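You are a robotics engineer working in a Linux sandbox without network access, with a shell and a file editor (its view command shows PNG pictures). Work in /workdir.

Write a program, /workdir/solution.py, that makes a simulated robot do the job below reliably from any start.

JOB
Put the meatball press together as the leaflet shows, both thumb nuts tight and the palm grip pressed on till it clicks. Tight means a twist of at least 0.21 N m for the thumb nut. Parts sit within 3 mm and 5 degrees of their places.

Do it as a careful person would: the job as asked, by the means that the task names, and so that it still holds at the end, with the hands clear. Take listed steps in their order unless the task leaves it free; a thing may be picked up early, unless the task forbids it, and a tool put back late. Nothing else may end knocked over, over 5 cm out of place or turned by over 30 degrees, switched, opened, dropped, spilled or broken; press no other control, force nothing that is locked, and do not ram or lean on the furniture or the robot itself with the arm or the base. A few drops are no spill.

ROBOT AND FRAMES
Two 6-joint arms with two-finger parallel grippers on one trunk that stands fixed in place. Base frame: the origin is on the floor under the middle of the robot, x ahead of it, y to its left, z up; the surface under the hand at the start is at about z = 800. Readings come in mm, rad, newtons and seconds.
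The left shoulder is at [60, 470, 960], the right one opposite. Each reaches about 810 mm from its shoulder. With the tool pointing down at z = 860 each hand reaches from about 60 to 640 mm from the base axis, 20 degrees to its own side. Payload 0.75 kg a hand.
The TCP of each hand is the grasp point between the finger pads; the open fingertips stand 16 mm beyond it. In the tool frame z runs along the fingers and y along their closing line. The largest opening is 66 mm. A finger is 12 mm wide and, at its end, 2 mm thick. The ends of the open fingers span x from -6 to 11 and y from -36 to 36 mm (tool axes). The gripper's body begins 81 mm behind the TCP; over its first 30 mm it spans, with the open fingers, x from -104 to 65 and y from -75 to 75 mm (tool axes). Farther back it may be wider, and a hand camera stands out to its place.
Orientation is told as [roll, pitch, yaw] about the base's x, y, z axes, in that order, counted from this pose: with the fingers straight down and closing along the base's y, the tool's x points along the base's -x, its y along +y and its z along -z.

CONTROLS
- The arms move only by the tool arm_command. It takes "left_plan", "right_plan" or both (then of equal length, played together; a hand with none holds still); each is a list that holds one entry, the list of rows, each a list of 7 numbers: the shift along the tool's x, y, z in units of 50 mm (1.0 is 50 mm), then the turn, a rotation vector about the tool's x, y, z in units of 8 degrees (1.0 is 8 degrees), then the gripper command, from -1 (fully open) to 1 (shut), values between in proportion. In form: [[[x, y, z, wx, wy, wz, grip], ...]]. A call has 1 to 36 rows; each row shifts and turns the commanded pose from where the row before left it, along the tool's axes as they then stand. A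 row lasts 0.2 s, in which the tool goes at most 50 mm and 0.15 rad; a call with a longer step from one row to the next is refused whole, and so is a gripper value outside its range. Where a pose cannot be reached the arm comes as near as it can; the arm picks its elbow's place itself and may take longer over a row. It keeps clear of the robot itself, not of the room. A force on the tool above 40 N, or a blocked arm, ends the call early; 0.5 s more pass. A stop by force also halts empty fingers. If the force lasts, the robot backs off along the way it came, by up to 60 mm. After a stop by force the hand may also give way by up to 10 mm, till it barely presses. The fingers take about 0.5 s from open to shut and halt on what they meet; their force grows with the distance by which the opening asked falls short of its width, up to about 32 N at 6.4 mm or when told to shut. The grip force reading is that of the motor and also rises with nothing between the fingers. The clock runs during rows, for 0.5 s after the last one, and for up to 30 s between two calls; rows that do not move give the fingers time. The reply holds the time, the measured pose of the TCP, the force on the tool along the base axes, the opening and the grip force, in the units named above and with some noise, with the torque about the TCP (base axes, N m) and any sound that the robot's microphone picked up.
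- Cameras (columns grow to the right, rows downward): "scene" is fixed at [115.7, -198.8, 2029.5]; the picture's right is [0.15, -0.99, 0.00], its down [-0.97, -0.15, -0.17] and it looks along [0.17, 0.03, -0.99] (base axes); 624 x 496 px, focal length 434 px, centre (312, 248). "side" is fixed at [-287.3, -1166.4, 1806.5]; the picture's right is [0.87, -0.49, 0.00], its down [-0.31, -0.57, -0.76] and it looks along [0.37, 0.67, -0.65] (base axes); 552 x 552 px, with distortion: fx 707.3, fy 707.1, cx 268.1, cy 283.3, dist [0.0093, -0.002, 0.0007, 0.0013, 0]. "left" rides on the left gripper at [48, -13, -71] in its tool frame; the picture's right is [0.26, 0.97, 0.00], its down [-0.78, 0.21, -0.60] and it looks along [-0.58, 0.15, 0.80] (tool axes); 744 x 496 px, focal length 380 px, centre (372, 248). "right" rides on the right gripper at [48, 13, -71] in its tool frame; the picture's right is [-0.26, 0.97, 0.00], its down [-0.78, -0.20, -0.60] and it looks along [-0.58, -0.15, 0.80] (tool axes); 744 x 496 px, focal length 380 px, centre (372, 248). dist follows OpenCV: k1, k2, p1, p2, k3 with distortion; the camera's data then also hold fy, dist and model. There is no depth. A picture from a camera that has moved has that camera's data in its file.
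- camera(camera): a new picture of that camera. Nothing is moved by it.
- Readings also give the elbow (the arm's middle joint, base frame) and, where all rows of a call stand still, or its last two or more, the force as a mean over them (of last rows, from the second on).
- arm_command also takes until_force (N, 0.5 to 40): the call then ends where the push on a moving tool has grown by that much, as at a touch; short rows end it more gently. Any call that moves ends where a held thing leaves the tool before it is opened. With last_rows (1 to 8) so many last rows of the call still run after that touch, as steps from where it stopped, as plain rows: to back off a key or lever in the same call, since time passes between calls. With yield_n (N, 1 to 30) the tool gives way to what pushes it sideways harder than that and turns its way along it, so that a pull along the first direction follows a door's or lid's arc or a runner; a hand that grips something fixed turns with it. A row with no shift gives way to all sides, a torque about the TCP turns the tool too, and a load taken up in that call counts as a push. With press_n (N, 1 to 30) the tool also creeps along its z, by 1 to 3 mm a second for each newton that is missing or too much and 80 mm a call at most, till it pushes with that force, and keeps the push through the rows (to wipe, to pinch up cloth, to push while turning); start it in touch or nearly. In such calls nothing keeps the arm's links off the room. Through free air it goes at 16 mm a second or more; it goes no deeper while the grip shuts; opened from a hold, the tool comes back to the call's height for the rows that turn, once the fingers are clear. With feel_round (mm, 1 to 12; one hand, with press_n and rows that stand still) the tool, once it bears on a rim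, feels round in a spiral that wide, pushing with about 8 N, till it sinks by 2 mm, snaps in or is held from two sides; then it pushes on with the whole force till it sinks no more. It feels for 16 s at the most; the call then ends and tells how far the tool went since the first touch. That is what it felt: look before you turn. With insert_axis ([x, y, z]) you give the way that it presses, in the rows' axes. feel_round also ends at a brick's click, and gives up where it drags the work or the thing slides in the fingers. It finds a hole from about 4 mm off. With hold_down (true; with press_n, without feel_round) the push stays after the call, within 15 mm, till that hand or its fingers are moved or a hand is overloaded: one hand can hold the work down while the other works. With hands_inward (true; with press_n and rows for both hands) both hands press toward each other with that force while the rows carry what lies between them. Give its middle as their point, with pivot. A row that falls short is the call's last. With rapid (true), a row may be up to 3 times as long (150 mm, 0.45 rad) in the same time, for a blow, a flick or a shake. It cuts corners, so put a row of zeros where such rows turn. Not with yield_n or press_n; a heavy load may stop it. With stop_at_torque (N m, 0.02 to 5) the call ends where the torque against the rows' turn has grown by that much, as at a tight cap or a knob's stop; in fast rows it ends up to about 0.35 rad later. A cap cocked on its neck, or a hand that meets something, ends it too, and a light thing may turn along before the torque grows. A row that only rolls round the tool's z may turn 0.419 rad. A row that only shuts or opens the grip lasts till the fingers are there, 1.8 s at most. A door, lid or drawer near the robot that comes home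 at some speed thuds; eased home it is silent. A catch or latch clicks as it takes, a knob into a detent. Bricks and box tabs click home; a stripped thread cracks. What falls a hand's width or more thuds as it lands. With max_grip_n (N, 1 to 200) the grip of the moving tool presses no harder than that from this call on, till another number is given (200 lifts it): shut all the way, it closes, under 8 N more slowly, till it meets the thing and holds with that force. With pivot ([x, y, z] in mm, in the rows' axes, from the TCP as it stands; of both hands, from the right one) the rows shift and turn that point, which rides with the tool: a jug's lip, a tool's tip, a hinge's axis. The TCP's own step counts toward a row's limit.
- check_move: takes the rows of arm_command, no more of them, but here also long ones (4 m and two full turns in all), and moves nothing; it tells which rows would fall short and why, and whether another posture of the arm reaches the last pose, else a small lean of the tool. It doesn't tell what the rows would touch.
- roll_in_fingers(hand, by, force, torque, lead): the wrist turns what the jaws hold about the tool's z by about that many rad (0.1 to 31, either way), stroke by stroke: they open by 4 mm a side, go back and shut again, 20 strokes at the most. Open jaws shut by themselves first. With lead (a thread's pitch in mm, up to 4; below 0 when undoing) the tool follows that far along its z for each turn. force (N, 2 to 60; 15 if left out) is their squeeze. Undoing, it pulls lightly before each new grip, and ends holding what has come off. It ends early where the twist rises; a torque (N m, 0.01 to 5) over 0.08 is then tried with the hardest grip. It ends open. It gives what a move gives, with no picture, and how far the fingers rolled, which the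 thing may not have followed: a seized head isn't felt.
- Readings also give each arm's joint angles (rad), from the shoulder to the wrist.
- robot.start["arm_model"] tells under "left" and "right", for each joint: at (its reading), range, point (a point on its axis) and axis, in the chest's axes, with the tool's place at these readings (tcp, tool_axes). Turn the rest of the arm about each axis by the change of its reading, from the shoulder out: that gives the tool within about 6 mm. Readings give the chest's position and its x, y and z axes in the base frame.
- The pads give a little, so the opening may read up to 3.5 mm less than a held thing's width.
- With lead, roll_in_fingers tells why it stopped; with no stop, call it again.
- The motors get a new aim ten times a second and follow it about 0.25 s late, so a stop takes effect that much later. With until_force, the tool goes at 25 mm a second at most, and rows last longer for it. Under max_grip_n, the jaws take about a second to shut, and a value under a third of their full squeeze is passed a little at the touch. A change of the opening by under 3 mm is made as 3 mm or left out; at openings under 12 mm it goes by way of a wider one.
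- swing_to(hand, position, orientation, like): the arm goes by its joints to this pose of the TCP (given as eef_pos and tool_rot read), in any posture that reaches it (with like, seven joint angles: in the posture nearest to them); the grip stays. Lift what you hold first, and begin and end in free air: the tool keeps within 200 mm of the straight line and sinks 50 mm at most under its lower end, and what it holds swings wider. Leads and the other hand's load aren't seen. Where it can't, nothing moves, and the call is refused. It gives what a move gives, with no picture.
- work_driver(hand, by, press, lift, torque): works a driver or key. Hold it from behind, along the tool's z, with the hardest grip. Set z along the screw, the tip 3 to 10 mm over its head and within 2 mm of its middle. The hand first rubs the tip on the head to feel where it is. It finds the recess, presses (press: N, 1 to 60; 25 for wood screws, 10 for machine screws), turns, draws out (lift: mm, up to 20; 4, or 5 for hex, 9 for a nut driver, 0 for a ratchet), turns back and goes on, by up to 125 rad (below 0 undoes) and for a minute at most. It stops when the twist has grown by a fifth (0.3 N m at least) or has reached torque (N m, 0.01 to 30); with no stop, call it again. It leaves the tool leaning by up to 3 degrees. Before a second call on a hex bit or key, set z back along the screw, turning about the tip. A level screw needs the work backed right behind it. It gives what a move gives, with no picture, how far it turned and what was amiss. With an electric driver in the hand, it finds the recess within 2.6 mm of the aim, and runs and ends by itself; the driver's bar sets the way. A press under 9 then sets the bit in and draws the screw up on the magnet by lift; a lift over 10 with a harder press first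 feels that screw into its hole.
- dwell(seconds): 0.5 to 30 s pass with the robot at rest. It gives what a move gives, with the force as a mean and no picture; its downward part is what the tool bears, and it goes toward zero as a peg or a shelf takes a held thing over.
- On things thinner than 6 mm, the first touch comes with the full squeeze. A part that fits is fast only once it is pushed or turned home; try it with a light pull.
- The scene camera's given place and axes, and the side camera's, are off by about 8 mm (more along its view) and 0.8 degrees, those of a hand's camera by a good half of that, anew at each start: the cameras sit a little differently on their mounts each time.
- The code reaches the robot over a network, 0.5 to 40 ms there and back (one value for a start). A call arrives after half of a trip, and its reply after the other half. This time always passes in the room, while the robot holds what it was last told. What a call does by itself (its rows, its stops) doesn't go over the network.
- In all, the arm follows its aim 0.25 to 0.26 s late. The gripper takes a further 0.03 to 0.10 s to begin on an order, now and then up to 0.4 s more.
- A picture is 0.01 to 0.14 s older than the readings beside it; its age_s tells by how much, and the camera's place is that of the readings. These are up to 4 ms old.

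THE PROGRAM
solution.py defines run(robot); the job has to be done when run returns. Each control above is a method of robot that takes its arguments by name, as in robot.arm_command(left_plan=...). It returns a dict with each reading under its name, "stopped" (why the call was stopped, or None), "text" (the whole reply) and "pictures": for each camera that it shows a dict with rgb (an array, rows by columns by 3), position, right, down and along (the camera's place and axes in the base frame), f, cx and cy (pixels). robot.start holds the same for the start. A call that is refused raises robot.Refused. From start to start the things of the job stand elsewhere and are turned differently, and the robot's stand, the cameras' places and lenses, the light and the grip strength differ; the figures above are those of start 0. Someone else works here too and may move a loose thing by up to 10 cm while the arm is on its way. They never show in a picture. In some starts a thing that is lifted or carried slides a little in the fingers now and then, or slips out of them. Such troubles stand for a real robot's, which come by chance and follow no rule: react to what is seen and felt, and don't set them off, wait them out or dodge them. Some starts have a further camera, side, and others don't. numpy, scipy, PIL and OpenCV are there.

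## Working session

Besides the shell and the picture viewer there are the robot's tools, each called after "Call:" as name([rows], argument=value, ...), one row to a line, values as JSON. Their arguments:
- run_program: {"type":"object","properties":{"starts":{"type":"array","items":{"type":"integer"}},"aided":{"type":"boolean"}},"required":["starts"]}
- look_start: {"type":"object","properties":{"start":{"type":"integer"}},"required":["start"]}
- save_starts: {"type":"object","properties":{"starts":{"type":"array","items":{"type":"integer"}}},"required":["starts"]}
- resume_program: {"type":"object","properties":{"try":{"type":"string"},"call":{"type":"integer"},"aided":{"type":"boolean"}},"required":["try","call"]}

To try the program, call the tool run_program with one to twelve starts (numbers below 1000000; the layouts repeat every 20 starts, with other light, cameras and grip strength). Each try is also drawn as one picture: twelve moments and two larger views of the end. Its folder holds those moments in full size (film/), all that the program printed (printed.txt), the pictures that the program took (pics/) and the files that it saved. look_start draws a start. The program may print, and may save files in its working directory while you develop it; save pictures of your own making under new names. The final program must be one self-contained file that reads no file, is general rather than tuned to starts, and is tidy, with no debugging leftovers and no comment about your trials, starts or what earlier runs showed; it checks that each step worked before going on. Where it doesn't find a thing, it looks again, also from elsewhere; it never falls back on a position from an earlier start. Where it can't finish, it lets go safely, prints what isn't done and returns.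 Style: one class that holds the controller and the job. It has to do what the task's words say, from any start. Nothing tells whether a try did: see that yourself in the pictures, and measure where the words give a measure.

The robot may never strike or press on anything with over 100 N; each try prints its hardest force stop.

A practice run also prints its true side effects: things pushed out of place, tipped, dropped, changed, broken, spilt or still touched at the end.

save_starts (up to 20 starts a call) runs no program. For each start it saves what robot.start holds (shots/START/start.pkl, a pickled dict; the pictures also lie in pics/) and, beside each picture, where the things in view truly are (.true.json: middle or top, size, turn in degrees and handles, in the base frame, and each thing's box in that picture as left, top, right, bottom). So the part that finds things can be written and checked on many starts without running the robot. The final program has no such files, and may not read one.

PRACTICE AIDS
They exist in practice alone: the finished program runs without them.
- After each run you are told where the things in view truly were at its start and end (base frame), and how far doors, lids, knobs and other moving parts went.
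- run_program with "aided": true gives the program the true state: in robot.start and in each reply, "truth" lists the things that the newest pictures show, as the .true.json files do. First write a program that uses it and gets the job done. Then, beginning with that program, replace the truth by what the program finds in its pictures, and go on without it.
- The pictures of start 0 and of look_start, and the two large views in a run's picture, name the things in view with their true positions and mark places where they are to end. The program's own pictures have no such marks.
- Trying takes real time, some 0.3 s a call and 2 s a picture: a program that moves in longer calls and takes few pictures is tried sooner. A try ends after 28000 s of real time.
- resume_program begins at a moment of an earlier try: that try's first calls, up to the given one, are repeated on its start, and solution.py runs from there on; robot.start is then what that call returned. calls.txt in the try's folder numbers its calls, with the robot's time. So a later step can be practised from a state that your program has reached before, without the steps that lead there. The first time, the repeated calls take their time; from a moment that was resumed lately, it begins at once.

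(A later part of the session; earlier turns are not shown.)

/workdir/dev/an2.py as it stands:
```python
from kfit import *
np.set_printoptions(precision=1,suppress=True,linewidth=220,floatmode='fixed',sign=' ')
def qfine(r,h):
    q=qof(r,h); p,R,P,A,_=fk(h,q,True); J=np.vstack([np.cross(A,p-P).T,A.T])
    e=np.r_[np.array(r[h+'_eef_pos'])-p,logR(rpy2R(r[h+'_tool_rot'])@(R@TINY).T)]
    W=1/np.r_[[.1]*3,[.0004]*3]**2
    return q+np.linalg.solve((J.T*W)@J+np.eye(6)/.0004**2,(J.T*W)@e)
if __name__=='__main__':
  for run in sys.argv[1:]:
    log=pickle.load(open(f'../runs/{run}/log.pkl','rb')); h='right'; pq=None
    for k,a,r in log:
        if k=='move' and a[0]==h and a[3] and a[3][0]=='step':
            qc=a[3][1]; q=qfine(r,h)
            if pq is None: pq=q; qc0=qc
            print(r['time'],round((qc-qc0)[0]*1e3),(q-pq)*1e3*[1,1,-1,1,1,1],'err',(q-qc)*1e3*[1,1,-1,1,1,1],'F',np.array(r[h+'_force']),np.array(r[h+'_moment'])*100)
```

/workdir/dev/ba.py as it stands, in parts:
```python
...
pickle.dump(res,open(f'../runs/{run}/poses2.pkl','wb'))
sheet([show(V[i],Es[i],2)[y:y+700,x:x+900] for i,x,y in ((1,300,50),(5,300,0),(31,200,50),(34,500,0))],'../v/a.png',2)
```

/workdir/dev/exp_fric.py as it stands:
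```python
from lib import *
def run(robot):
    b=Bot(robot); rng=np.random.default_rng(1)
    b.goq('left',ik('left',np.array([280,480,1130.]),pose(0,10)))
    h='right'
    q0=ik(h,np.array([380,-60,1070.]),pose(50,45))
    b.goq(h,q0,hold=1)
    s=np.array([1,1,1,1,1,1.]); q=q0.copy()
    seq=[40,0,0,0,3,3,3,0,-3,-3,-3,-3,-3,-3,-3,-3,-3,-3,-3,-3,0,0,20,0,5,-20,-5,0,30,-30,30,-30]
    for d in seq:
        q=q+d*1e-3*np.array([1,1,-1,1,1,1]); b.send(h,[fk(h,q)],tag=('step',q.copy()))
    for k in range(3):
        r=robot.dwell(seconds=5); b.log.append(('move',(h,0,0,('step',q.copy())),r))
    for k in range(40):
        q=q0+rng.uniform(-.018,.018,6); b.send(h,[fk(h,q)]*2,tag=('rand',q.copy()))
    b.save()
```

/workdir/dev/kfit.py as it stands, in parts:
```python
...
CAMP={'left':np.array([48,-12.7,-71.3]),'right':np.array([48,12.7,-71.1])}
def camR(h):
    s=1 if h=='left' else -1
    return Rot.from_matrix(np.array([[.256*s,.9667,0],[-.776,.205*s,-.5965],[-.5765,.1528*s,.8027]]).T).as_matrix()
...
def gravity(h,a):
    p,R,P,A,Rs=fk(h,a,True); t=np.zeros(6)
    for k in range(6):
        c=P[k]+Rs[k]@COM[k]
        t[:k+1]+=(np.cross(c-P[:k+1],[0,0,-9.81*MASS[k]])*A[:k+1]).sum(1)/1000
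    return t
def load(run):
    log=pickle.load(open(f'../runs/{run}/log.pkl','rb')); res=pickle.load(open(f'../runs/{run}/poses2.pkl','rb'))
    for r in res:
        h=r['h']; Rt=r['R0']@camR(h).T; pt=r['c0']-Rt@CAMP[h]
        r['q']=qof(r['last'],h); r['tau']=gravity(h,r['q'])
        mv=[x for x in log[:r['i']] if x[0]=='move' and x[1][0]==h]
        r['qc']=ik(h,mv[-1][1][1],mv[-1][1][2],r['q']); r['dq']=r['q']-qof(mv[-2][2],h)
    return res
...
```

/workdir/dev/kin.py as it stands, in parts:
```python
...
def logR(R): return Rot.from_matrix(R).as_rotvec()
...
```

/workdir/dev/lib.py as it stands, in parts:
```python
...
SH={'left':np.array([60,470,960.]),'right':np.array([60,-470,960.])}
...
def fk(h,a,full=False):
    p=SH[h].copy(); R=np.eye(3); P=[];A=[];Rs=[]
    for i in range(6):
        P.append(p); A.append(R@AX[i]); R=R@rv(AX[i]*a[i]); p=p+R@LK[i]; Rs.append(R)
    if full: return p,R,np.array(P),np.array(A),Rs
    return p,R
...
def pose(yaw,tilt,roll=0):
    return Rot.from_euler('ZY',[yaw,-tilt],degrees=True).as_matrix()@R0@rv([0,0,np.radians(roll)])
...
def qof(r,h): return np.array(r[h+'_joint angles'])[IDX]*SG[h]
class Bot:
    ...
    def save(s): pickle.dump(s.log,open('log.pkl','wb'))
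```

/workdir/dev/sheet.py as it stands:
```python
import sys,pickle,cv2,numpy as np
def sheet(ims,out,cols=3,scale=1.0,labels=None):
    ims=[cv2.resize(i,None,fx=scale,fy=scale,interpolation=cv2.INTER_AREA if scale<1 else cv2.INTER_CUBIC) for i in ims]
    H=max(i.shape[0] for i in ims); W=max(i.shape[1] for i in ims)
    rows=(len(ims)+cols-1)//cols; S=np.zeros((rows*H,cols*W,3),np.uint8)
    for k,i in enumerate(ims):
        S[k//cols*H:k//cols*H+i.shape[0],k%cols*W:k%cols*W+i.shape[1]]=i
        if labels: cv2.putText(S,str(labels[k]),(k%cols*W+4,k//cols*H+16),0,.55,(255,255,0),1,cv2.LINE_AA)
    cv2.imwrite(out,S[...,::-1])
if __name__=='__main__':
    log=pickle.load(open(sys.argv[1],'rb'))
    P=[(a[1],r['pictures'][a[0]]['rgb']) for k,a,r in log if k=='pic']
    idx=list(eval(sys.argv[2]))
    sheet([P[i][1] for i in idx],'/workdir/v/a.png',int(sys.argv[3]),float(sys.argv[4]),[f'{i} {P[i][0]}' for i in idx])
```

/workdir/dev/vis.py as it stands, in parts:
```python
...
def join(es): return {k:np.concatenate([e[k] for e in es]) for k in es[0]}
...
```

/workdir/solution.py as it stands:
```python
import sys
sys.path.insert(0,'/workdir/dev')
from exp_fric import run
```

```bash
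cd /workdir/dev; cat > sag.py <<'E'
from an2 import *
log=pickle.load(open('../runs/005_start8/log.pkl','rb'))
np.set_printoptions(precision=2)
for h in SH:
    mv=[x for x in log if x[0]=='move' and x[1][0]==h][:31]
    Q=np.array([qfine(m[2],h) for m in mv]); T=np.array([gravity(h,q) for q in Q]); S=np.tanh(np.diff(Q,axis=0)/.03)
    p0=np.array(log[0][2][h+'_eef_pos'])+[0,0,7]
    def res(x):
        out=[]
        for m,q,t,s in zip(mv[1:],Q[1:],T[1:],S):
            pc=p0+x[:3]+rv(x[3:6]/1e3)@(m[1][1]-p0); Rc=rv(x[3:6]/1e3)@m[1][2]
            p,R=fk(h,q-x[6:12]/1e3*t+x[12:18]/1e3*s); R=R@TINY
            out.append(np.r_[p-pc,logR(R@Rc.T)*200])
        return np.array(out)
    s=least_squares(lambda x:np.r_[res(x).ravel(),x/50],np.zeros(18),loss='soft_l1')
    print(h,'init',s.x[:6],'sag',s.x[6:12],'fric',s.x[12:],'med',np.median(abs(res(s.x)),0),'rms',res(s.x).std(0))
    print(log[0][2][h+'_eef_pos'],log[0][2][h+'_tool_rot'])
E
python3 sag.py; python3 - <<'E'
import pickle
for s in range(8):
    r=pickle.load(open(f'/workdir/shots/{s}/start.pkl','rb')); print([r[h+k] for h in('left','right') for k in('_eef_pos','_tool_rot')])
print(r.keys()); print(r['pictures']['left'].keys(), r['pictures']['left']['position'], r['pictures']['left']['right'])
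E
```

```text
left init [ 0.72 -0.18 -1.09 -2.95 -4.24 -2.48] sag [ 0.00  1.96  3.85 19.39 -5.36  9.08] fric [  1.68  11.50   7.76   1.16   4.68   3.11] med [ 0.46  0.39  0.71  0.60  0.24  0.21] rms [ 1.07  0.77  1.53  0.86  0.45  0.40]
[281.4, 215.3, 1143.9] [0.01, 0.007, -0.002]
right init [ 0.20  0.15 -1.46 -0.61  2.09  5.24] sag [  0.00   0.98   1.75   6.80  18.61  12.90] fric [ 2.06  8.51  7.53  2.66  3.01  5.03] med [ 0.47  0.40  0.87  0.33  0.20  0.32] rms [ 0.72  0.99  1.19  0.55  0.39  0.57]
[350.0, -42.5, 1027.1] [-0.016, 0.012, 0.003]
[[331.9, 315.3, 1118.3], [0.007, 0.01, -0.002], [351.8, -24.0, 1027.4], [-0.014, 0.009, 0.005]]
[[331.5, 254.2, 1083.9], [0.009, 0.012, -0.002], [351.5, -31.1, 1027.1], [-0.014, 0.011, 0.006]]
[[328.0, 130.9, 1029.0], [0.012, 0.009, -0.004], [325.7, -135.4, 1029.2], [-0.012, 0.009, 0.003]]
[[358.9, 213.3, 1029.0], [0.009, 0.012, -0.002], [339.6, -92.2, 1028.3], [-0.014, 0.01, 0.005]]
[[276.1, 314.8, 1157.7], [0.007, 0.011, 0.0], [288.1, 2.9, 1027.2], [-0.016, 0.009, 0.003]]
[[311.9, 167.2, 1056.8], [0.012, 0.009, -0.003], [332.6, -115.0, 1028.5], [-0.012, 0.009, 0.004]]
[[354.8, 221.6, 1068.4], [0.012, 0.012, -0.001], [342.0, -85.9, 1027.5], [-0.014, 0.01, 0.004]]
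[[317.1, 156.5, 1028.7], [0.012, 0.01, -0.002], [326.9, -133.0, 1029.4], [-0.011, 0.008, 0.005]]
dict_keys(['stopped', 'text', 'time', 'left_eef_pos', 'left_tool_rot', 'left_force', 'left_moment', 'left_grip_width', 'left_grip_force', 'left_joint angles', 'left_elbow', 'right_eef_pos', 'right_tool_rot', 'right_force', 'right_moment', 'right_grip_width', 'right_grip_force', 'right_joint angles', 'right_elbow', 'chest position', 'chest axes', 'pictures', 'arm_model'])
dict_keys(['position', 'right', 'down', 'along', 'f', 'cx', 'cy', 'age_s', 'rgb']) [ 268.9  143.6 1100.6] [-0.2518  0.9676  0.0164]
```

```bash
cd /workdir/dev; python3 kfit2.py 005_start8 2>&1 | grep -A1 -E "\['base', 'baser'\]|'baser', 'flex'"
```

```text
left ['base', 'baser'] cost 228 med [ 0.19  0.17  0.23  0.86  0.68  0.82]
      off [3.6, 1.7, -3.6, -9.5, -19.4, 36.7] cam [-0.8, -1.1, 7.9] camr [3.5, 4.0, 6.0] base [-5.1, 0.4, -0.4] baser [-1.3, -0.8, 0.6]
--
left ['base', 'baser', 'flex', 'link', 'gain'] cost 209 med [ 0.18  0.14  0.33  0.99  0.68  0.59]
      off [2.2, 0.9, -17.1, -9.0, -19.6, 36.4] cam [-0.8, -1.2, 8.3] camr [3.1, 3.9, 6.0] base [-5.0, 0.5, 0.8] baser [-2.3, -0.5, 0.3] flex [0.0, 0.2, 3.9, 1.6, -0.8, 2.9] link [-0.4, -0.1, 0.1, 0.2] gain [-1.2, 1.6, 1.6, -0.1, 0.6, 0.1]
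left ['base', 'baser', 'flex', 'link', 'gain', 'play', 'dirn'] cost 197 med [ 0.15  0.11  0.32  0.70  0.57  0.60]
      off [2.3, -0.9, -15.1, -9.1, -18.5, 36.6] cam [-0.8, -1.2, 8.3] camr [3.0, 4.4, 6.1] base [-4.7, 0.2, 1.0] baser [-2.4, -0.6, 0.4] flex [0.0, 0.7, 3.3, -1.2, 1.2, -3.6] link [-0.5, -0.5, 0.1, 0.5] gain [-1.0, -0.1, 2.6, -2.2, 1.5, 0.6] play [-0.0, -0.0, -0.6, -0.2, -1.1, 0.5] dirn [0.4, -0.3, -0.5, 0.1, -0.3, -0.2]
--
right ['base', 'baser'] cost 270 med [ 0.34  0.22  0.35  1.09  0.90  0.71]
      off [1.6, -2.6, 11.4, -12.1, 12.9, 47.5] cam [0.3, -1.8, 11.5] camr [1.7, 2.2, 7.4] base [5.0, 1.6, 0.9] baser [-1.7, -6.4, 0.3]
--
right ['base', 'baser', 'flex', 'link', 'gain'] cost 243 med [ 0.32  0.17  0.27  0.84  1.05  0.47]
      off [1.6, 15.7, 10.9, -12.3, 11.4, 47.3] cam [0.6, -1.9, 11.3] camr [1.9, 3.2, 7.5] base [4.9, 1.6, -0.0] baser [-2.6, -5.6, 0.3] flex [0.0, -4.1, 0.4, -11.8, -7.0, 1.9] link [-0.1, -0.2, 0.0, -1.4] gain [-0.3, 21.8, -1.3, -5.8, -4.6, -0.3]
right ['base', 'baser', 'flex', 'link', 'gain', 'play', 'dirn'] cost 230 med [ 0.37  0.23  0.24  0.69  1.11  0.46]
      off [2.5, 4.9, 20.3, -12.4, 12.7, 48.2] cam [0.5, -1.8, 10.0] camr [1.5, 2.4, 7.5] base [5.0, 1.3, -0.5] baser [-3.4, -5.3, 0.4] flex [-0.0, -1.6, -3.2, -11.1, -4.8, 5.6] link [0.2, -0.3, -0.1, -0.0] gain [-0.3, 4.7, -1.9, -3.2, 0.6, -0.1] play [0.0, 0.2, 0.8, 0.4, -0.3, -0.5] dirn [-0.3, 0.6, 0.3, -0.1, -0.4, -0.5]
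```

```bash
cd /workdir/dev; cat > fing.py <<'E'
from kfit import *
import cv2
from sheet import sheet
log=pickle.load(open('../runs/005_start8/log.pkl','rb')); ims=[]
for h in SH:
    P=np.array([r['pictures'][h]['rgb'] for k,a,r in log if k=='pic' and a[0]==h and a[1]=='cal'])
    m=np.percentile(P,80,axis=0).astype(np.uint8); np.save(f'/workdir/v/fm_{h}.npy',m)
    m=(255*(m/255.)**.6).astype(np.uint8)
    m=cv2.resize(m,None,fx=2,fy=2,interpolation=cv2.INTER_CUBIC)
    for x in range(0,744,50): cv2.line(m,(2*x,0),(2*x,12),(255,0,0)); cv2.putText(m,str(x),(2*x,25),0,.4,(255,0,0))
    for y in range(0,496,50): cv2.line(m,(0,2*y),(12,2*y),(255,0,0)); cv2.putText(m,str(y),(14,2*y),0,.4,(255,0,0))
    ims.append(m)
sheet(ims,'../v/a.png',1)
E
python3 fing.py
```

```text
(no output)
```

View /workdir/v/a.png

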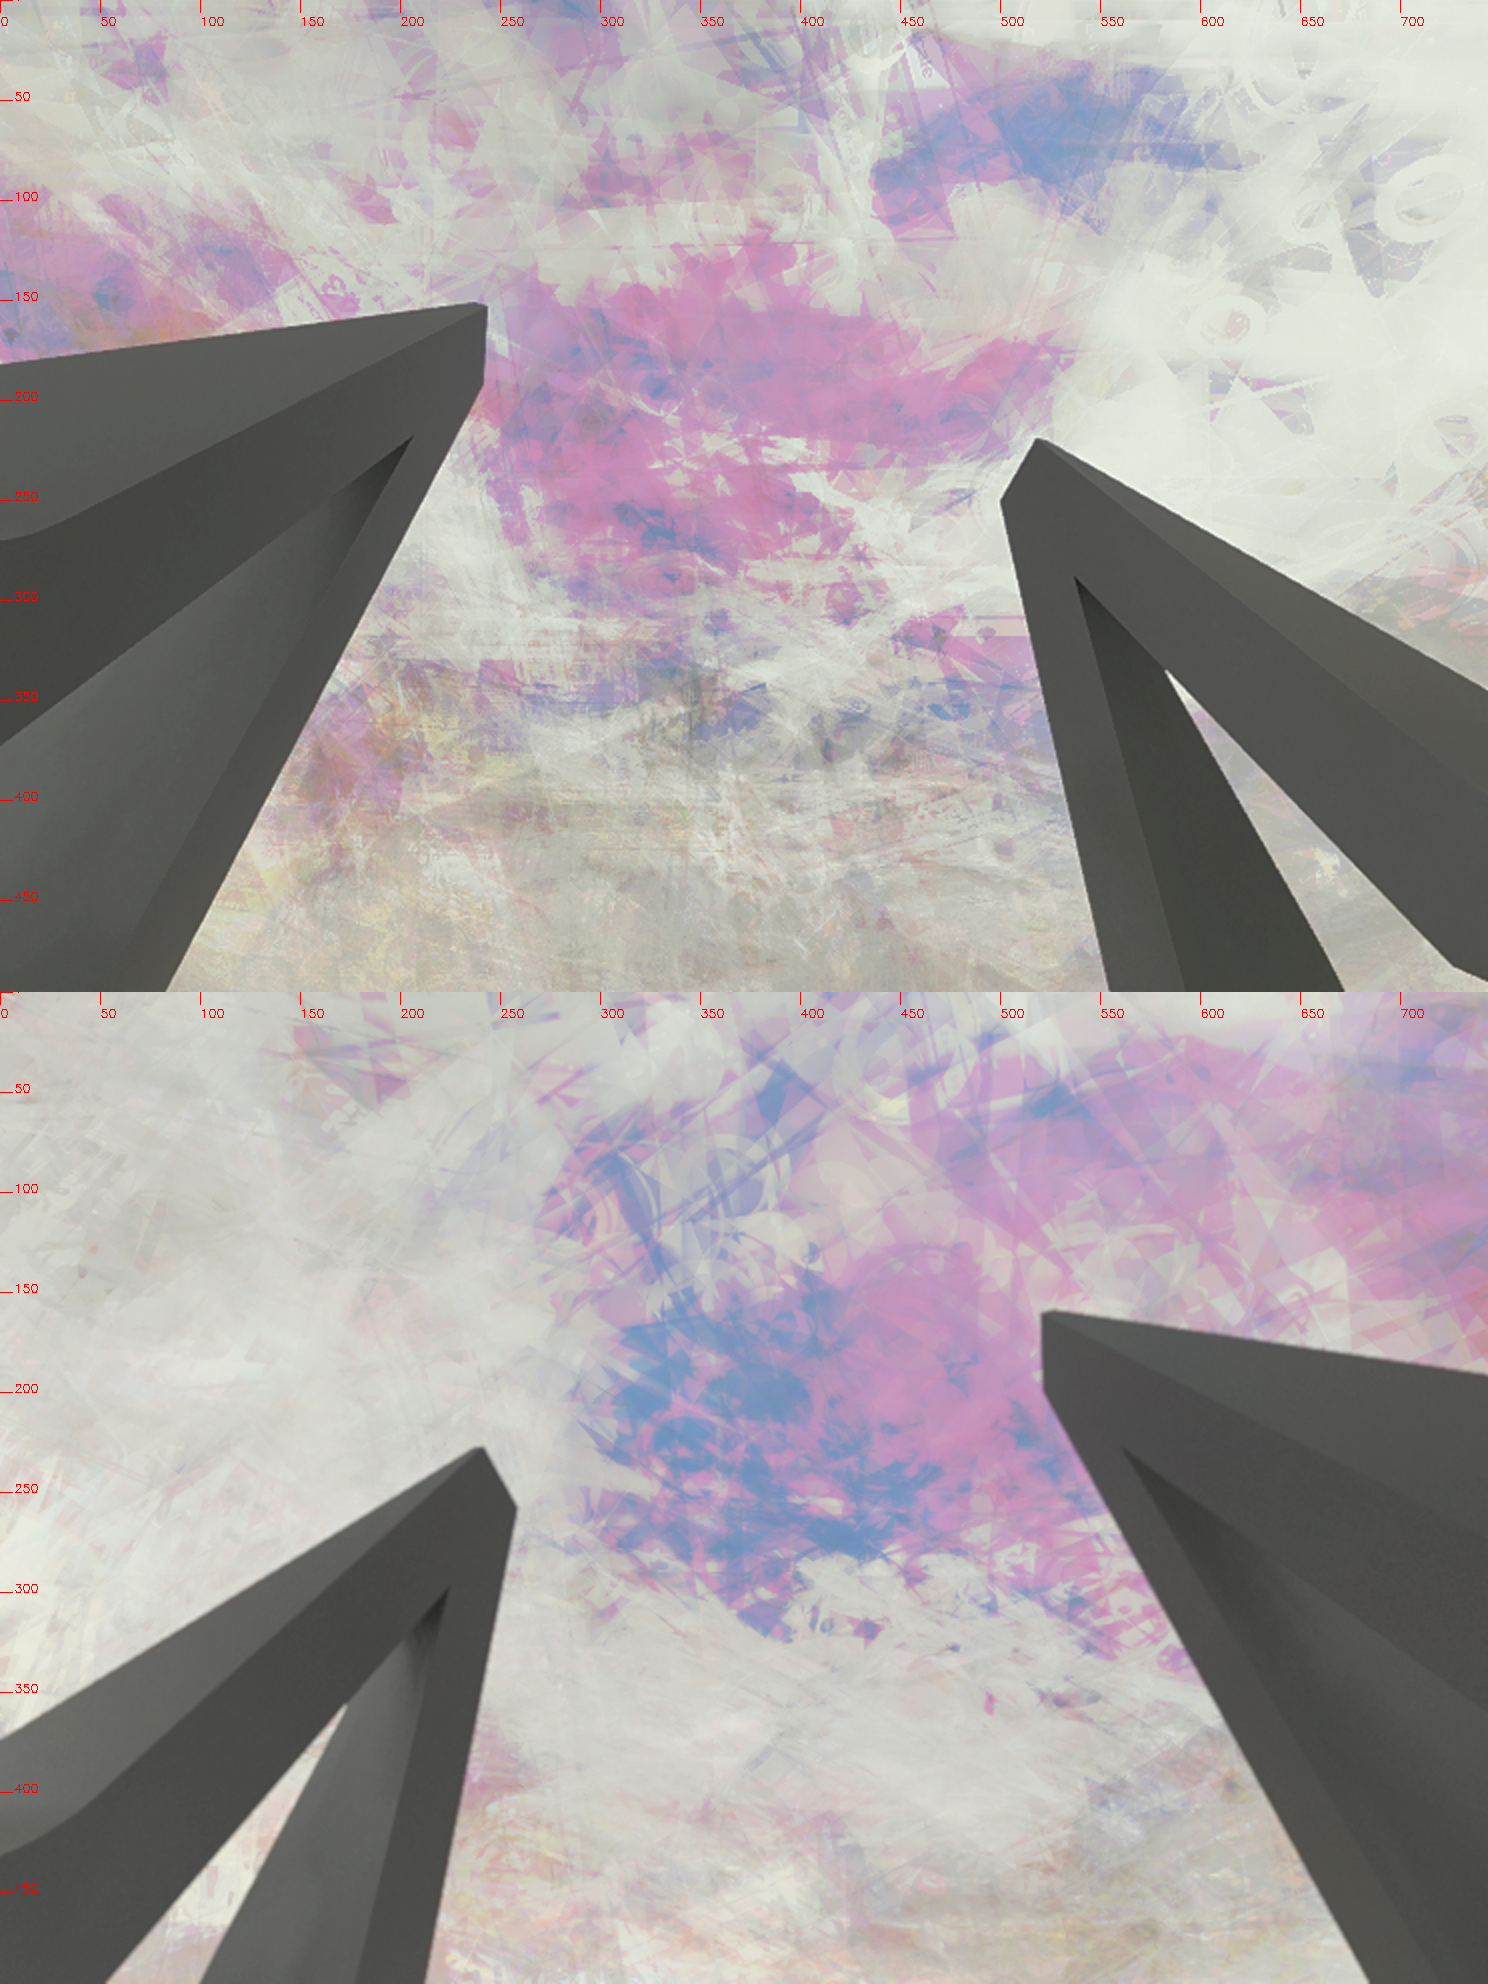

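```bash
cd /workdir/dev; cat > fing2.py <<'E'
from kfit import *
CM={'left':([-.8,-1.1,7.9],[3.5,4,6]),'right':([.3,-1.8,11.5],[1.7,2.2,7.4])}
PX={'left':[((243.5,153),(518,219)),((241,195),(500,250)),((207,218),(537,288)),((237,150.5),(523,219.5))],'right':[((242,228),(520.5,161)),((258.5,258),(521.5,201)),((224,298),(561,227)),((238,228),(527,159))]}
for h in SH:
    c=CAMP[h]+CM[h][0]; R=rv(np.array(CM[h][1])/1e3)@camR(h)
    for a,b in PX[h]:
        def res(x):
            o=[]
            for u,s in ((a,-1),(b,1)):
                y=(np.array([x[0],s*x[1],x[2]])-c)@R; o+=list(y[:2]/y[2]*379.6+[372,248]-u)
            return o
        s=least_squares(res,[0,33,16]); print(h,s.x,s.fun)
E
python3 fing2.py
```

```text
left [  8.28  33.21  16.23] [-0.16  0.69  0.18 -0.77]
left [-1.83 33.05 15.84] [ 0.18 -0.82 -0.20  0.90]
left [ 2.11 34.82 -1.85] [-0.15  0.71  0.17 -0.81]
left [  8.25  34.75  16.72] [-0.18  0.78  0.20 -0.87]
right [  8.24  32.35  15.94] [-0.03 -0.11  0.02  0.09]
right [-0.50 31.76 14.50] [ 0.21  0.94 -0.19 -0.84]
right [ 2.64 33.91 -1.85] [-0.04 -0.20  0.04  0.18]
right [  7.69  34.09  17.29] [ 0.05  0.20 -0.04 -0.17]
```

```bash
cd /workdir/dev; cat > cal8.py <<'E'
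from kfit import *
CAL={'left':dict(off=[3.6,1.7,-3.6,-9.5,-19.4,36.7],cam=[-.8,-1.1,7.9],camr=[3.5,4,6],base=[-5.1,.4,-.4],baser=[-1.3,-.8,.6]),
 'right':dict(off=[1.6,-2.6,11.4,-12.1,12.9,47.5],cam=[.3,-1.8,11.5],camr=[1.7,2.2,7.4],base=[5,1.6,.9],baser=[-1.7,-6.4,.3])}
def true_tool(h,q):
    o={k:np.array(v) for k,v in CAL[h].items()}; p,R=fk(h,q+o['off']/1e3); B=rv(o['baser']/1e3)
    return SH[h]+o['base']+B@(p-SH[h]),B@R
def true_eye(h,q):
    p,R=true_tool(h,q); o=CAL[h]; return p+R@(CAMP[h]+o['cam']),R@rv(np.array(o['camr'])/1e3)@camR(h)
E
cat > grip1.py <<'E'
from cal8 import *
import cv2
from sheet import sheet
log=pickle.load(open('../runs/005_start8/log.pkl','rb')); P=[(a,r) for k,a,r in log if k=='pic']; ims=[]
for i,ax,val in ((64,0,0),(65,1,0),(66,1,0),(69,1,0)):
    a,r=P[i]; c,Rc=true_eye('right',qof(a[2],'right')); p,R=true_tool('left',qof(a[2],'left'))
    print(i,(c-p)@R)
    u,z=np.meshgrid(np.arange(-120,120,.5),np.arange(-230,30,.5)); X=np.zeros(u.shape+(3,)); X[...,ax]=u; X[...,2]=z; X[...,1-ax]=val
    y=(X@R.T+p-c)@Rc; m=(y[...,:2]/y[...,2:]*379.6+[371.5,247.5]).astype(np.float32)
    im=cv2.remap((255*(r['pictures']['right']['rgb']/255.)**.55).astype(np.uint8),m,None,cv2.INTER_CUBIC)
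    o=im.copy()
    for k in range(-120,120,20): cv2.line(o,(2*(k+120),0),(2*(k+120),600),(255,0,0)); cv2.putText(im,str(k),(2*(k+120)-8,12),0,.33,(255,0,0))
    for k in range(-220,30,20): cv2.line(o,(0,2*(k+230)),(600,2*(k+230)),(255,0,0)); cv2.putText(im,str(k),(0,2*(k+230)),0,.33,(255,0,0))
    ims.append(cv2.addWeighted(im,.8,o,.2,0))
sheet(ims,'../v/a.png',4)
E
python3 grip1.py
```

```text
64 [  -4.34 -318.97  -60.55]
65 [-318.98    1.85  -60.61]
66 [-318.91    1.97  -60.64]
69 [318.30  -3.86 -61.70]
```

View /workdir/v/a.png

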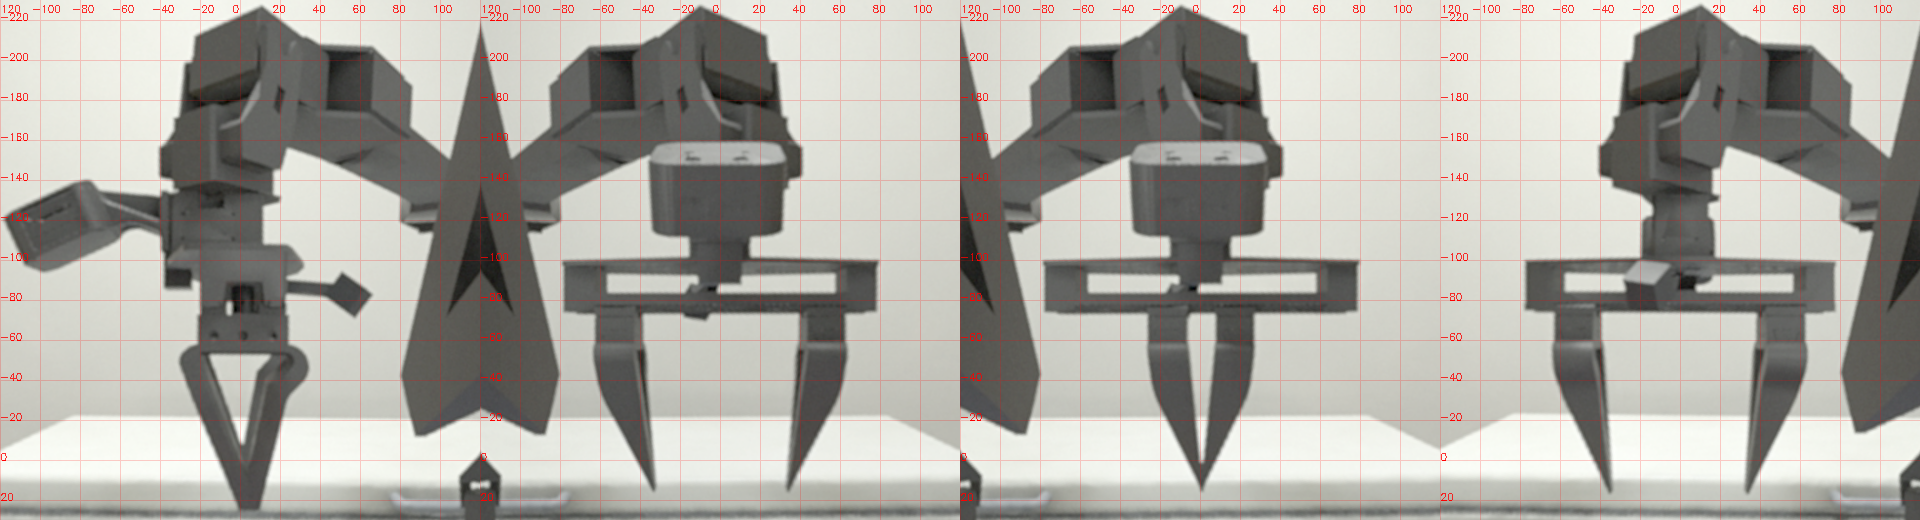

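```bash
cd /workdir/dev; cat > top.py <<'E'
import pickle,json,glob,cv2,numpy as np,sys
from sheet import sheet
def truth(s):
    T={}
    for f in glob.glob(f'/workdir/shots/{s}/pics/*.true.json'):
        d=json.load(open(f)); d=d if isinstance(d,list) else d.get('things',d)
        for t in d: T[(t['name'],tuple(t['centre']))]=t
    return list(T.values())
def proj(p,X):
    R=np.c_[p['right'],p['down'],p['along']]; y=(X-p['position'])@R
    return y[...,:2]/y[...,2:]*p['f']+[p['cx']-.5,p['cy']-.5]
if __name__=='__main__':
    ims=[]
    for s in range(20):
        r=pickle.load(open(f'/workdir/shots/{s}/start.pkl','rb')); p=r['pictures']['scene']
        b=[t for t in truth(s) if t['name']=='press base'][0]['centre']
        y,x=np.meshgrid(np.arange(550,-950,-3.),np.arange(350,-300,-3.)); X=np.dstack([x+b[0],y+b[1],x*0+810])
        im=cv2.remap(p['rgb'],proj(p,X).astype(np.float32),None,cv2.INTER_CUBIC)
        for yy in (-390,-435,390): cv2.line(im,(int((550-yy)/3),0),(int((550-yy)/3),8),(255,255,0))
        ims.append(im)
    sheet(ims,'../v/a.png',4,1,list(range(20)))
E
python3 top.py
```

```text
(no output)
```

View /workdir/v/a.png

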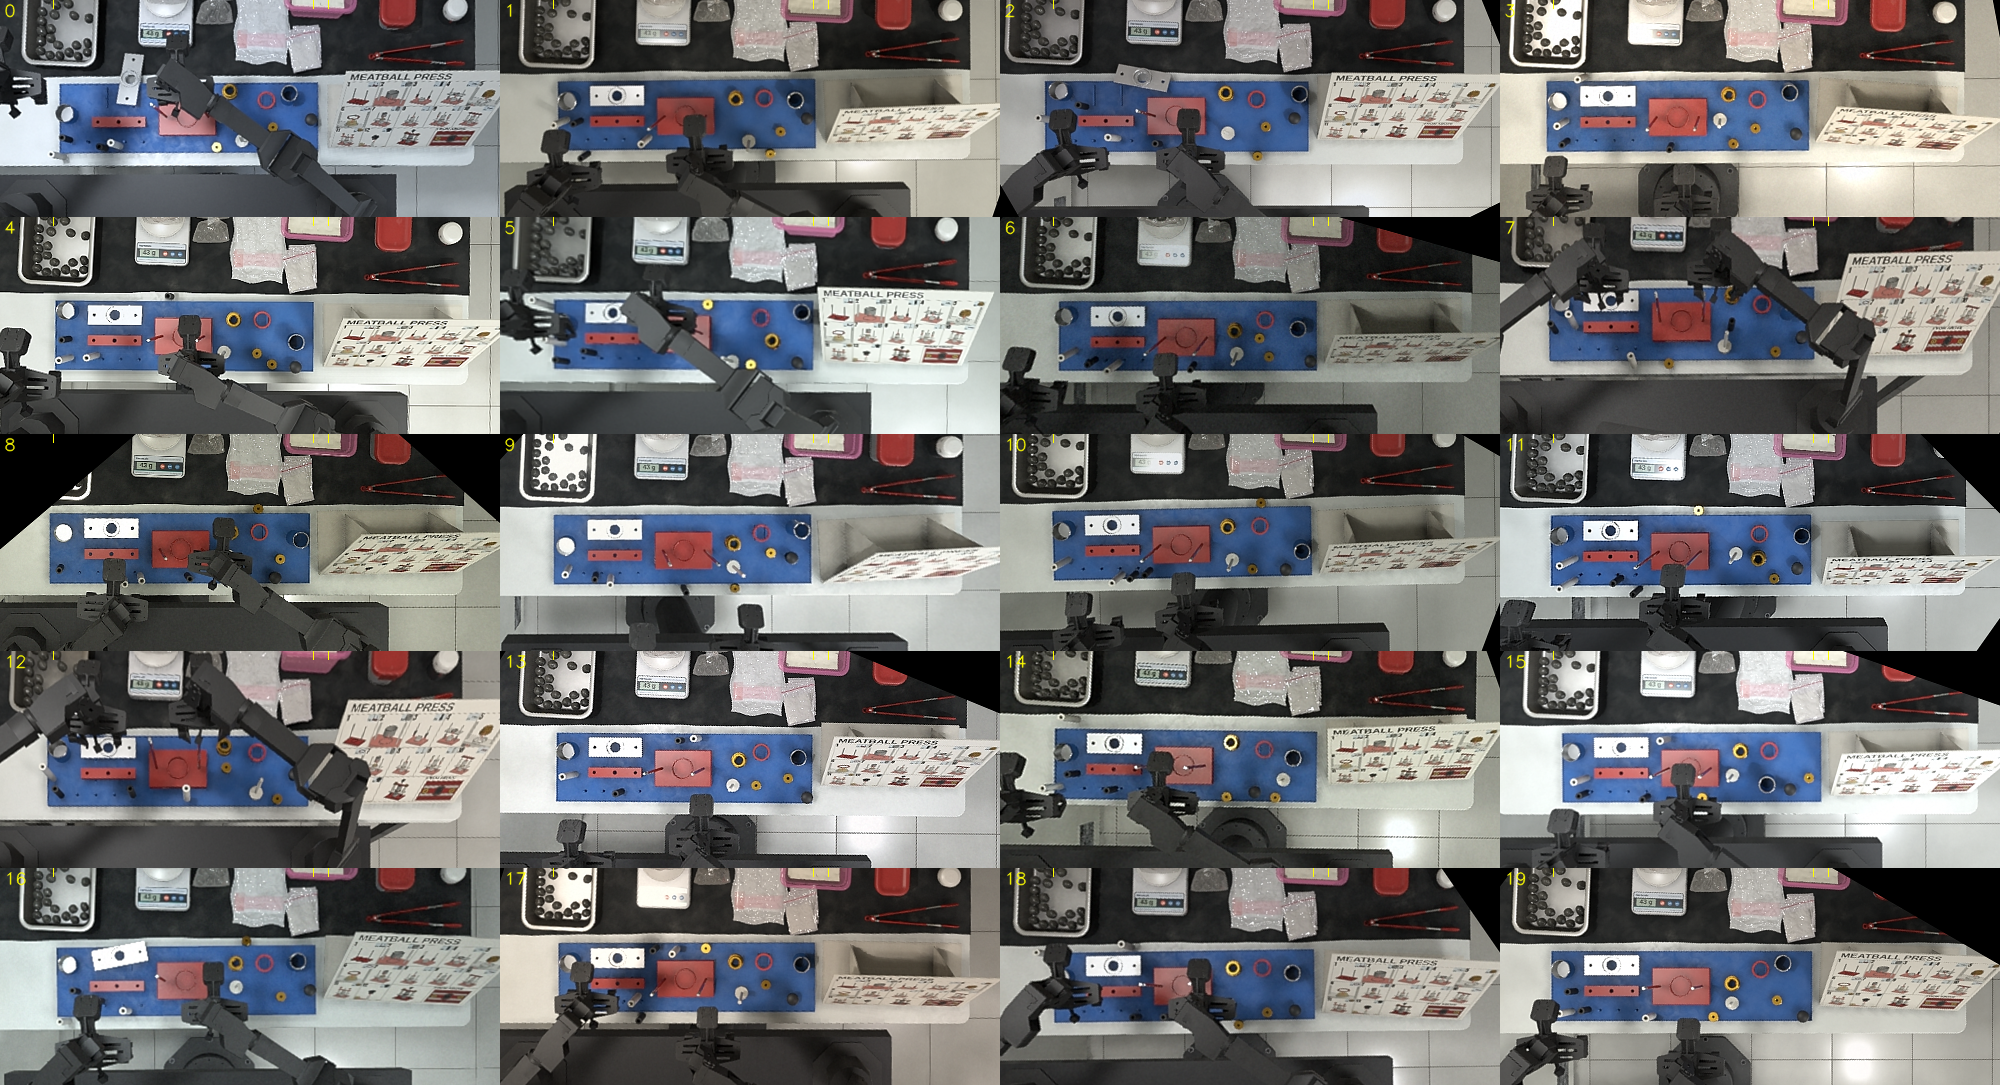

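```bash
mkdir -p /workdir/dev/src; cd /workdir/dev; cat > src/00_head.py <<'E'
"""Assembles the meatball press with two soft arms, guided by the hands' cameras.

Lengths are in mm, angles in rad. A pose is a pair (position, axes) in the robot's base frame.
"""
from types import SimpleNamespace as Record

import cv2
import numpy as np
from scipy.spatial.transform import Rotation

# ---------------------------------------------------------------- the robot

HANDS = ('left', 'right')
OTHER = {'left': 'right', 'right': 'left'}
SIDE = {'left': 1, 'right': -1}
SHOULDER = {hand: np.array([60., 470. * SIDE[hand], 960.]) for hand in HANDS}
READING_SIGN = {'left': np.array([-1., 1, 1, -1, 1, -1]), 'right': np.ones(6)}
JOINT_AXIS = (2, 1, 1, 2, 1, 2)
JOINT_LOW = np.array([-2.0, -1.5, 0.46, -2.9, 0.28, -2.92])
JOINT_HIGH = np.array([2.0, 1.15, 2.75, 2.9, 2.05, 2.92])
LINK = np.array([[0, 0, 0], [59.55, 0, 300], [0, 0, 200], [0, 0, 100], [0, 0, 104.74], [0, 0, 95]])
LINK_MASS = np.array([0, .793, .322, .415, .115, .594])
LINK_CENTRE = np.array([[0, 0, 0], [21, 0, 226], [0, 0, 106], [0, 7, 51], [-10, 0, 47], [-24, 0, 4]])
SAG = np.array([0, 1.5, 2.5, 12, 10, 10]) * 1e-3  # rad for each N m of the arm's own weight
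GIVE = np.array([23, 3.8, 4.4, 100, 27, 96]) * 1e-3  # rad for each N m of a load
FRICTION = np.array([1.5, 9.5, 6.5, 1.5, 3, 2]) * 1e-3  # how far a joint's aim has to lead it
FULL_OPENING = 66.
DOWN = np.diag([-1., 1, -1])
UP = np.array([0., 0, 1])

# How an arm and its camera differ from their readings: the unknowns and their spreads.
OFFSET, STAND, LEAN, MOUNT, MOUNT_TURN, FLEX, ZOOM = (
    slice(0, 6), slice(6, 9), slice(9, 12), slice(12, 15), slice(15, 18), slice(18, 24), 24)
ARM_SPREAD = np.r_[.01, .02, .02, .03, .03, .05, [5] * 3, [.006] * 3, 4, 4, 8, [.008] * 3,
                   1e-6, .002, .002, .008, .008, .004, .004]

# A finger's sections: tool z, then from and to along tool x, then its two faces beyond the half opening.
FINGER = np.array([[16, -1.5, 8.3, 0, 2], [0, -6.5, 13, 1.3, 9.5], [-20, -13, 19, 3, 18],
                   [-45, -24, 28, 5, 26], [-56, -22, 24, 6, 26], [-75, -18, 20, 7, 26]])

E
cat > src/05_geom.py <<'E'

# ---------------------------------------------------------------- geometry

def turn(vector):
    """The rotation matrix of a rotation vector."""
    return Rotation.from_rotvec(vector).as_matrix()


def turn_vector(axes):
    """The rotation vector of a rotation matrix."""
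    return Rotation.from_matrix(axes).as_rotvec()


def spin(axis, angle):
    """Rotation matrices about a coordinate axis."""
    angle = np.asarray(angle, float)
    i, j = (axis + 1) % 3, (axis + 2) % 3
    out = np.zeros(angle.shape + (3, 3))
    out[..., axis, axis] = 1
    out[..., i, i] = out[..., j, j] = np.cos(angle)
    out[..., j, i] = np.sin(angle)
    out[..., i, j] = -out[..., j, i]
    return out


def apply(axes, vector):
    """Rotates vectors, each by its own matrix."""
    return (axes @ np.asarray(vector, float)[..., None])[..., 0]


def wrap(angle, period=2 * np.pi):
    return (angle + period / 2) % period - period / 2


def attitude(heading, tilt, roll=0.):
    """Tool axes that point along heading, tilted up from straight down; with no roll the camera hangs below."""
    return spin(2, heading) @ spin(1, -np.asarray(tilt, float)) @ DOWN @ spin(2, roll)


def links(angles):
    """Origins (the last is the TCP) and axes of an arm's links, counted from its shoulder."""
    origins, frames, axes = [np.zeros(angles.shape[:-1] + (3,))], [], np.eye(3)
    for i in range(6):
        axes = axes @ spin(JOINT_AXIS[i], angles[..., i])
        frames.append(axes)
        origins.append(origins[-1] + axes @ LINK[i])
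    return np.stack(origins, -2), np.stack(frames, -3)


def joint_angles(position, axes):
    """The angles that bring the tool to a pose counted from the shoulder; NaN where it is out of reach."""
    wrist = position - axes[..., 2] * (LINK[4, 2] + LINK[5, 2])
    upper, fore, bend = np.hypot(LINK[1, 0], LINK[1, 2]), LINK[2, 2] + LINK[3, 2], np.arctan2(LINK[1, 0], LINK[1, 2])
    out, span = np.hypot(wrist[..., 0], wrist[..., 1]), np.linalg.norm(wrist, axis=-1)
    with np.errstate(invalid='ignore'):
        shoulder = np.arctan2(out, wrist[..., 2]) - np.arccos((upper**2 + span**2 - fore**2) / (2 * upper * span)) - bend
        elbow = np.arccos((span**2 - upper**2 - fore**2) / (2 * upper * fore)) + bend
    waist = np.arctan2(wrist[..., 1], wrist[..., 0])
    rest = np.swapaxes(spin(2, waist) @ spin(1, shoulder + elbow), -1, -2) @ axes
    return np.stack([waist, shoulder, elbow, np.arctan2(rest[..., 1, 2], rest[..., 0, 2]),
                     np.arccos(np.clip(rest[..., 2, 2], -1, 1)), np.arctan2(rest[..., 2, 1], -rest[..., 2, 0])], -1)


def weight_torques(angles, load=0.):
    """Joint torques (N m) from the arm's own weight, and from a load (kg) at the TCP."""
    origins, frames = links(angles)
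    pivots = origins[..., :6, :]
    axes = np.stack([frames[..., i, :, JOINT_AXIS[i]] for i in range(6)], -2)
    moments = (pivots + apply(frames, LINK_CENTRE)) * LINK_MASS[:, None]
    own = np.flip(np.cumsum(np.flip(moments, -2), -2), -2) - pivots * np.cumsum(LINK_MASS[::-1])[::-1, None]
    carried = (origins[..., 6:, :] - pivots) * load
    return [(np.cross(moment, UP) * axes).sum(-1) * -9.81e-3 for moment in (own, carried)]


def eased(count):
    """Fractions of a way, one a row, that start and end gently."""
    t = np.arange(1, count + 1) / count
    return .5 * t + .5 * t * t * (3 - 2 * t)

E
cat > src/10_class.py <<'E'

class PressAssembler:
    """The controller for both arms and the job that they do."""

    class Trouble(Exception):
        """A step that did not work."""

    def __init__(self, robot):
        self.robot = robot
        self.reply = robot.start
        self.rng = np.random.default_rng(0)
        self.arm = {hand: Record(errors=np.zeros(len(ARM_SPREAD)), goal=self.joints(hand), slack=np.zeros(6),
                                 friction=FRICTION.copy(), opening=FULL_OPENING, held=None, hold=None,
                                 eye=self.nominal_eye(hand), sightings=[], tips=None) for hand in HANDS}
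        self.things = []
        self.board = self.base = None

E
cat > src/20_motion.py <<'E'
    # ------------------------------------------------------------ readings and kinematics

    def joints(self, hand):
        """The joint angles as read, refined by the finer reading of the tool's pose."""
        angles = np.delete(self.reply[hand + '_joint angles'], 2) * READING_SIGN[hand]
        origins, frames = links(angles)
        axes = frames[range(6), :, JOINT_AXIS]
        slope = np.cross(axes, origins[6] - origins[:6]).T
        miss = self.reply[hand + '_eef_pos'] - SHOULDER[hand] - origins[6]
        return angles + np.linalg.solve(slope.T @ slope + np.eye(6) * 250**2, slope.T @ miss)

    def nominal_eye(self, hand):
        """The given pose of a hand's camera in its tool frame."""
        picture = self.reply['pictures'][hand]
        origins, frames = links(self.joints(hand))
        axes = Rotation.from_matrix(np.c_[picture['right'], picture['down'], picture['along']]).as_matrix()
        return (picture['position'] - SHOULDER[hand] - origins[6]) @ frames[5], frames[5].T @ axes

    def tool_pose(self, hand, angles=None, errors=None):
        """Where the tool truly is at these readings."""
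        angles = self.joints(hand) if angles is None else angles
        errors = self.arm[hand].errors if errors is None else errors
        origins, frames = links(angles + errors[OFFSET] + errors[FLEX] * weight_torques(angles)[0])
        lean = turn(errors[LEAN])
        return SHOULDER[hand] + errors[STAND] + origins[..., 6, :] @ lean.T, lean @ frames[..., 5, :, :]

    def readings_for(self, hand, position, axes):
        """The readings at which the tool truly has this pose; NaN beyond the joints' ranges."""
        errors = self.arm[hand].errors
        lean = turn(errors[LEAN])
        angles = joint_angles((position - SHOULDER[hand] - errors[STAND]) @ lean, lean.T @ axes) - errors[OFFSET]
        angles = angles - errors[FLEX] * weight_torques(angles)[0]
        return np.where(((angles > JOINT_LOW) & (angles < JOINT_HIGH)).all(-1, keepdims=True), angles, np.nan)

    def width(self, hand):
        return self.reply[hand + '_grip_width']

    # ------------------------------------------------------------ moving

    def aims(self, hand, path):
        """The poses to command, from the present one on, so that the joints go through path despite sag and friction."""
        arm = self.arm[hand]
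        path = np.vstack([arm.goal, path])
        slack = [arm.slack]
        for step in np.diff(path, axis=0):
            slack.append(np.clip(slack[-1] + step / 6e-4, -1, 1))
        own, carried = weight_torques(path, arm.held.kind.mass if arm.held else 0.)
        origins, frames = links(path + arm.friction * slack - SAG * own - GIVE * carried)
        return origins[:, 6], frames[:, 5], slack

    def follow(self, hand, path, openings=None, touching=False, **options):
        """Plays one row for each set of joint angles. Unless touching, the next move counts from the readings."""
        arm = self.arm[hand]
        path = np.array(path, float)
        if np.isnan(path).any():
            raise self.Trouble(f'a place is out of the {hand} arm\'s reach')
        openings = [arm.opening] * len(path) if openings is None else openings
        positions, axes, slack = self.aims(hand, path)
        back = np.swapaxes(axes[:-1], 1, 2)
        rows = np.c_[apply(back, np.diff(positions, axis=0)) / 50, turn_vector(back @ axes[1:]) / np.radians(8),
                     np.clip(1 - 2 * np.array(openings) / FULL_OPENING, -1, 1)]
        for first in range(0, len(rows), 36):
            last = min(first + 36, len(rows))
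            self.reply = self.robot.arm_command(**{hand + '_plan': [rows[first:last].tolist()]}, **options)
            arm.goal, arm.slack, arm.opening = path[last - 1], slack[last], openings[last - 1]
            if self.reply['stopped']:
                arm.goal, arm.slack = self.joints(hand), np.zeros(6)
                return False
        if not touching:
            arm.goal = self.joints(hand)
        return True

    def sweep(self, hand, start, end, speed=32., rate=.085):
        """Rows along a straight line in joint space, with at most speed (mm) and rate (rad) a row."""
        origins, frames = links(start + np.linspace(0, 1, 9)[:, None] * (end - start))
        shift = np.linalg.norm(np.diff(origins[:, 6], axis=0), axis=1).max() * 8
        twist = np.linalg.norm(turn_vector(np.swapaxes(frames[:-1, 5], 1, 2) @ frames[1:, 5]), axis=1).max() * 8
        count = int(1 + max(shift / speed, twist / rate, np.abs(end - start).max() / .15))
        return start + eased(count)[:, None] * (end - start)

    def line(self, hand, start, end, speed=10., rate=.05):
        """Rows that take the tool straight from one pose to another."""
        twist = turn_vector(end[1] @ start[1].T)
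        t = eased(int(1 + max(np.linalg.norm(end[0] - start[0]) / speed, np.linalg.norm(twist) / rate)))[:, None]
        return self.readings_for(hand, start[0] + t * (end[0] - start[0]), turn(t * twist) @ start[1])

    def slide(self, hand, pose, speed=10., touching=False, **options):
        """Moves the tool straight to a pose."""
        path = self.line(hand, self.tool_pose(hand, self.arm[hand].goal), pose, speed)
        return self.follow(hand, np.vstack([path, path[-1]]), touching=touching, **options)

    def settle(self, hand, pose, points=((0, 0, 0),), across=.5, along=1.5, tries=8):
        """Corrects the tool's pose until these points (tool frame) are in place, level and in height."""
        arm, points = self.arm[hand], np.array(points, float)
        target = self.readings_for(hand, *pose)
        for _ in range(tries):
            position, axes = self.tool_pose(hand)
            miss = position - pose[0] + points @ (axes - pose[1]).T
            if np.hypot(*miss.T[:2]).max() < across and np.abs(miss[:, 2]).max() < along:
                return True
            before, slack = self.joints(hand), arm.slack
            path = self.sweep(hand, arm.goal, target, 10.)
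            self.follow(hand, np.vstack([path, target]))
            short = (target - self.joints(hand)) * arm.slack
            reversed_ = (slack * arm.slack < -.9) & (np.abs(target - before) > 2e-3)
            arm.friction = np.clip(arm.friction + .15 * short * reversed_ * [0, 1, 1, 0, 0, 0], .6 * FRICTION, 1.5 * FRICTION)
        return False

    def grip(self, hand, opening, rows=2, **options):
        """Sets the fingers' opening with the arm at rest."""
        return self.follow(hand, [self.arm[hand].goal] * rows, [opening] * rows, touching=True, **options)

E
cat > src/99_tail.py <<'E'

def run(robot):
    PressAssembler(robot).work()
E
cat > build.py <<'E'
import glob,sys
def build():
    t=''.join(open(f).read() for f in sorted(glob.glob('/workdir/dev/src/*.py')))
    open('/workdir/dev/press.py','w').write(t); return t
if __name__=='__main__':
    t=build()
    if len(sys.argv)>1 and sys.argv[1]=='final': open('/workdir/solution.py','w').write(t)
    elif len(sys.argv)>1: open('/workdir/solution.py','w').write(f"import sys\nsys.path.insert(0,'/workdir/dev')\nfrom {sys.argv[1]} import run\n")
E
cat > devbot.py <<'E'
import pickle,time,sys,traceback
from press import *
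np.set_printoptions(precision=2,suppress=True,linewidth=200,sign=' ')
class Tap:
    """logs every call"""
    def __init__(s,robot): s.r=robot; s.start=robot.start; s.Refused=robot.Refused; s.log=[('start',{},robot.start)]; s.truth={}; s.note(robot.start)
    def note(s,r):
        if r.get('truth'): s.seen=r['truth']
    def __getattr__(s,k):
        def f(**a):
            r=getattr(s.r,k)(**a); s.log.append((k,a,r)); s.note(r)
            if r.get('stopped'): print(f'  #{len(s.log)-1} STOPPED',r['stopped'])
            extra=[l for l in r.get('text','').split('\n') if not l.startswith(('left','right','chest','time'))] if k!='camera' else []
            if extra: print(f'  #{len(s.log)-1} TEXT',extra)
            return r
        return f
    def save(s): pickle.dump(s.log,open('log.pkl','wb'))
CAL8={'left':dict(off=[3.6,1.7,-3.6,-9.5,-19.4,36.7],cam=[-.8,-1.1,7.9],camr=[3.5,4,6],base=[-5.1,.4,-.4],baser=[-1.3,-.8,.6]),
 'right':dict(off=[1.6,-2.6,11.4,-12.1,12.9,47.5],cam=[.3,-1.8,11.5],camr=[1.7,2.2,7.4],base=[5,1.6,.9],baser=[-1.7,-6.4,.3])}
def cal8(b):
    for h in HANDS:
        o=CAL8[h]; b.arm[h].errors[:18]=np.r_[np.array(o['off'])/1e3,o['base'],np.array(o['baser'])/1e3,o['cam'],np.array(o['camr'])/1e3]
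def guarded(f):
    def run(robot):
        t=Tap(robot)
        try: f(t)
        except Exception: traceback.print_exc(file=sys.stdout)
        t.save()
    return run
E
cat > exp_servo.py <<'E'
from devbot import *
@guarded
def run(robot):
    b=PressAssembler(robot); rng=np.random.default_rng(0)
    print(b.arm['left'].eye,b.arm['right'].eye)
    def goq(h,p,R): 
        q=b.readings_for(h,np.array(p,float),R); b.follow(h,np.vstack([b.sweep(h,b.arm[h].goal,q),q]))
    goq('left',[280,480,1130],attitude(0,.2))
    for h in ('right','left'):
      for k in range(10):
        p=np.array([rng.uniform(330,470),rng.uniform(-60,60),rng.uniform(1040,1070)]); R=attitude(-SIDE[h]*rng.uniform(.3,1.1),rng.uniform(.8,1))
        if np.isnan(b.readings_for(h,p,R)).any(): continue
        goq(h,p,R); out=[]
        for i in range(6):
            pp,RR=b.tool_pose(h); e=spin(2,-b.joints(h)[0])@(pp-p); out.append(f'{e[0]:5.1f}{e[1]:5.1f}{e[2]:5.1f} r{np.linalg.norm(turn_vector(RR@R.T))*1e3:3.0f}')
            if i<5: b.settle(h,(p,R),across=0,tries=1)
        b.slide(h,(p-[0,0,12],R),4); e=spin(2,-b.joints(h)[0])@(b.tool_pose(h)[0]-p+[0,0,12])
        print(h,' |'.join(out),'down',e,b.arm[h].friction[1:3]*1e3)
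      goq(h,[280,SIDE[h]*300,1130],attitude(0,.2))
E
python3 build.py exp_servo
```

```text
(no output)
```

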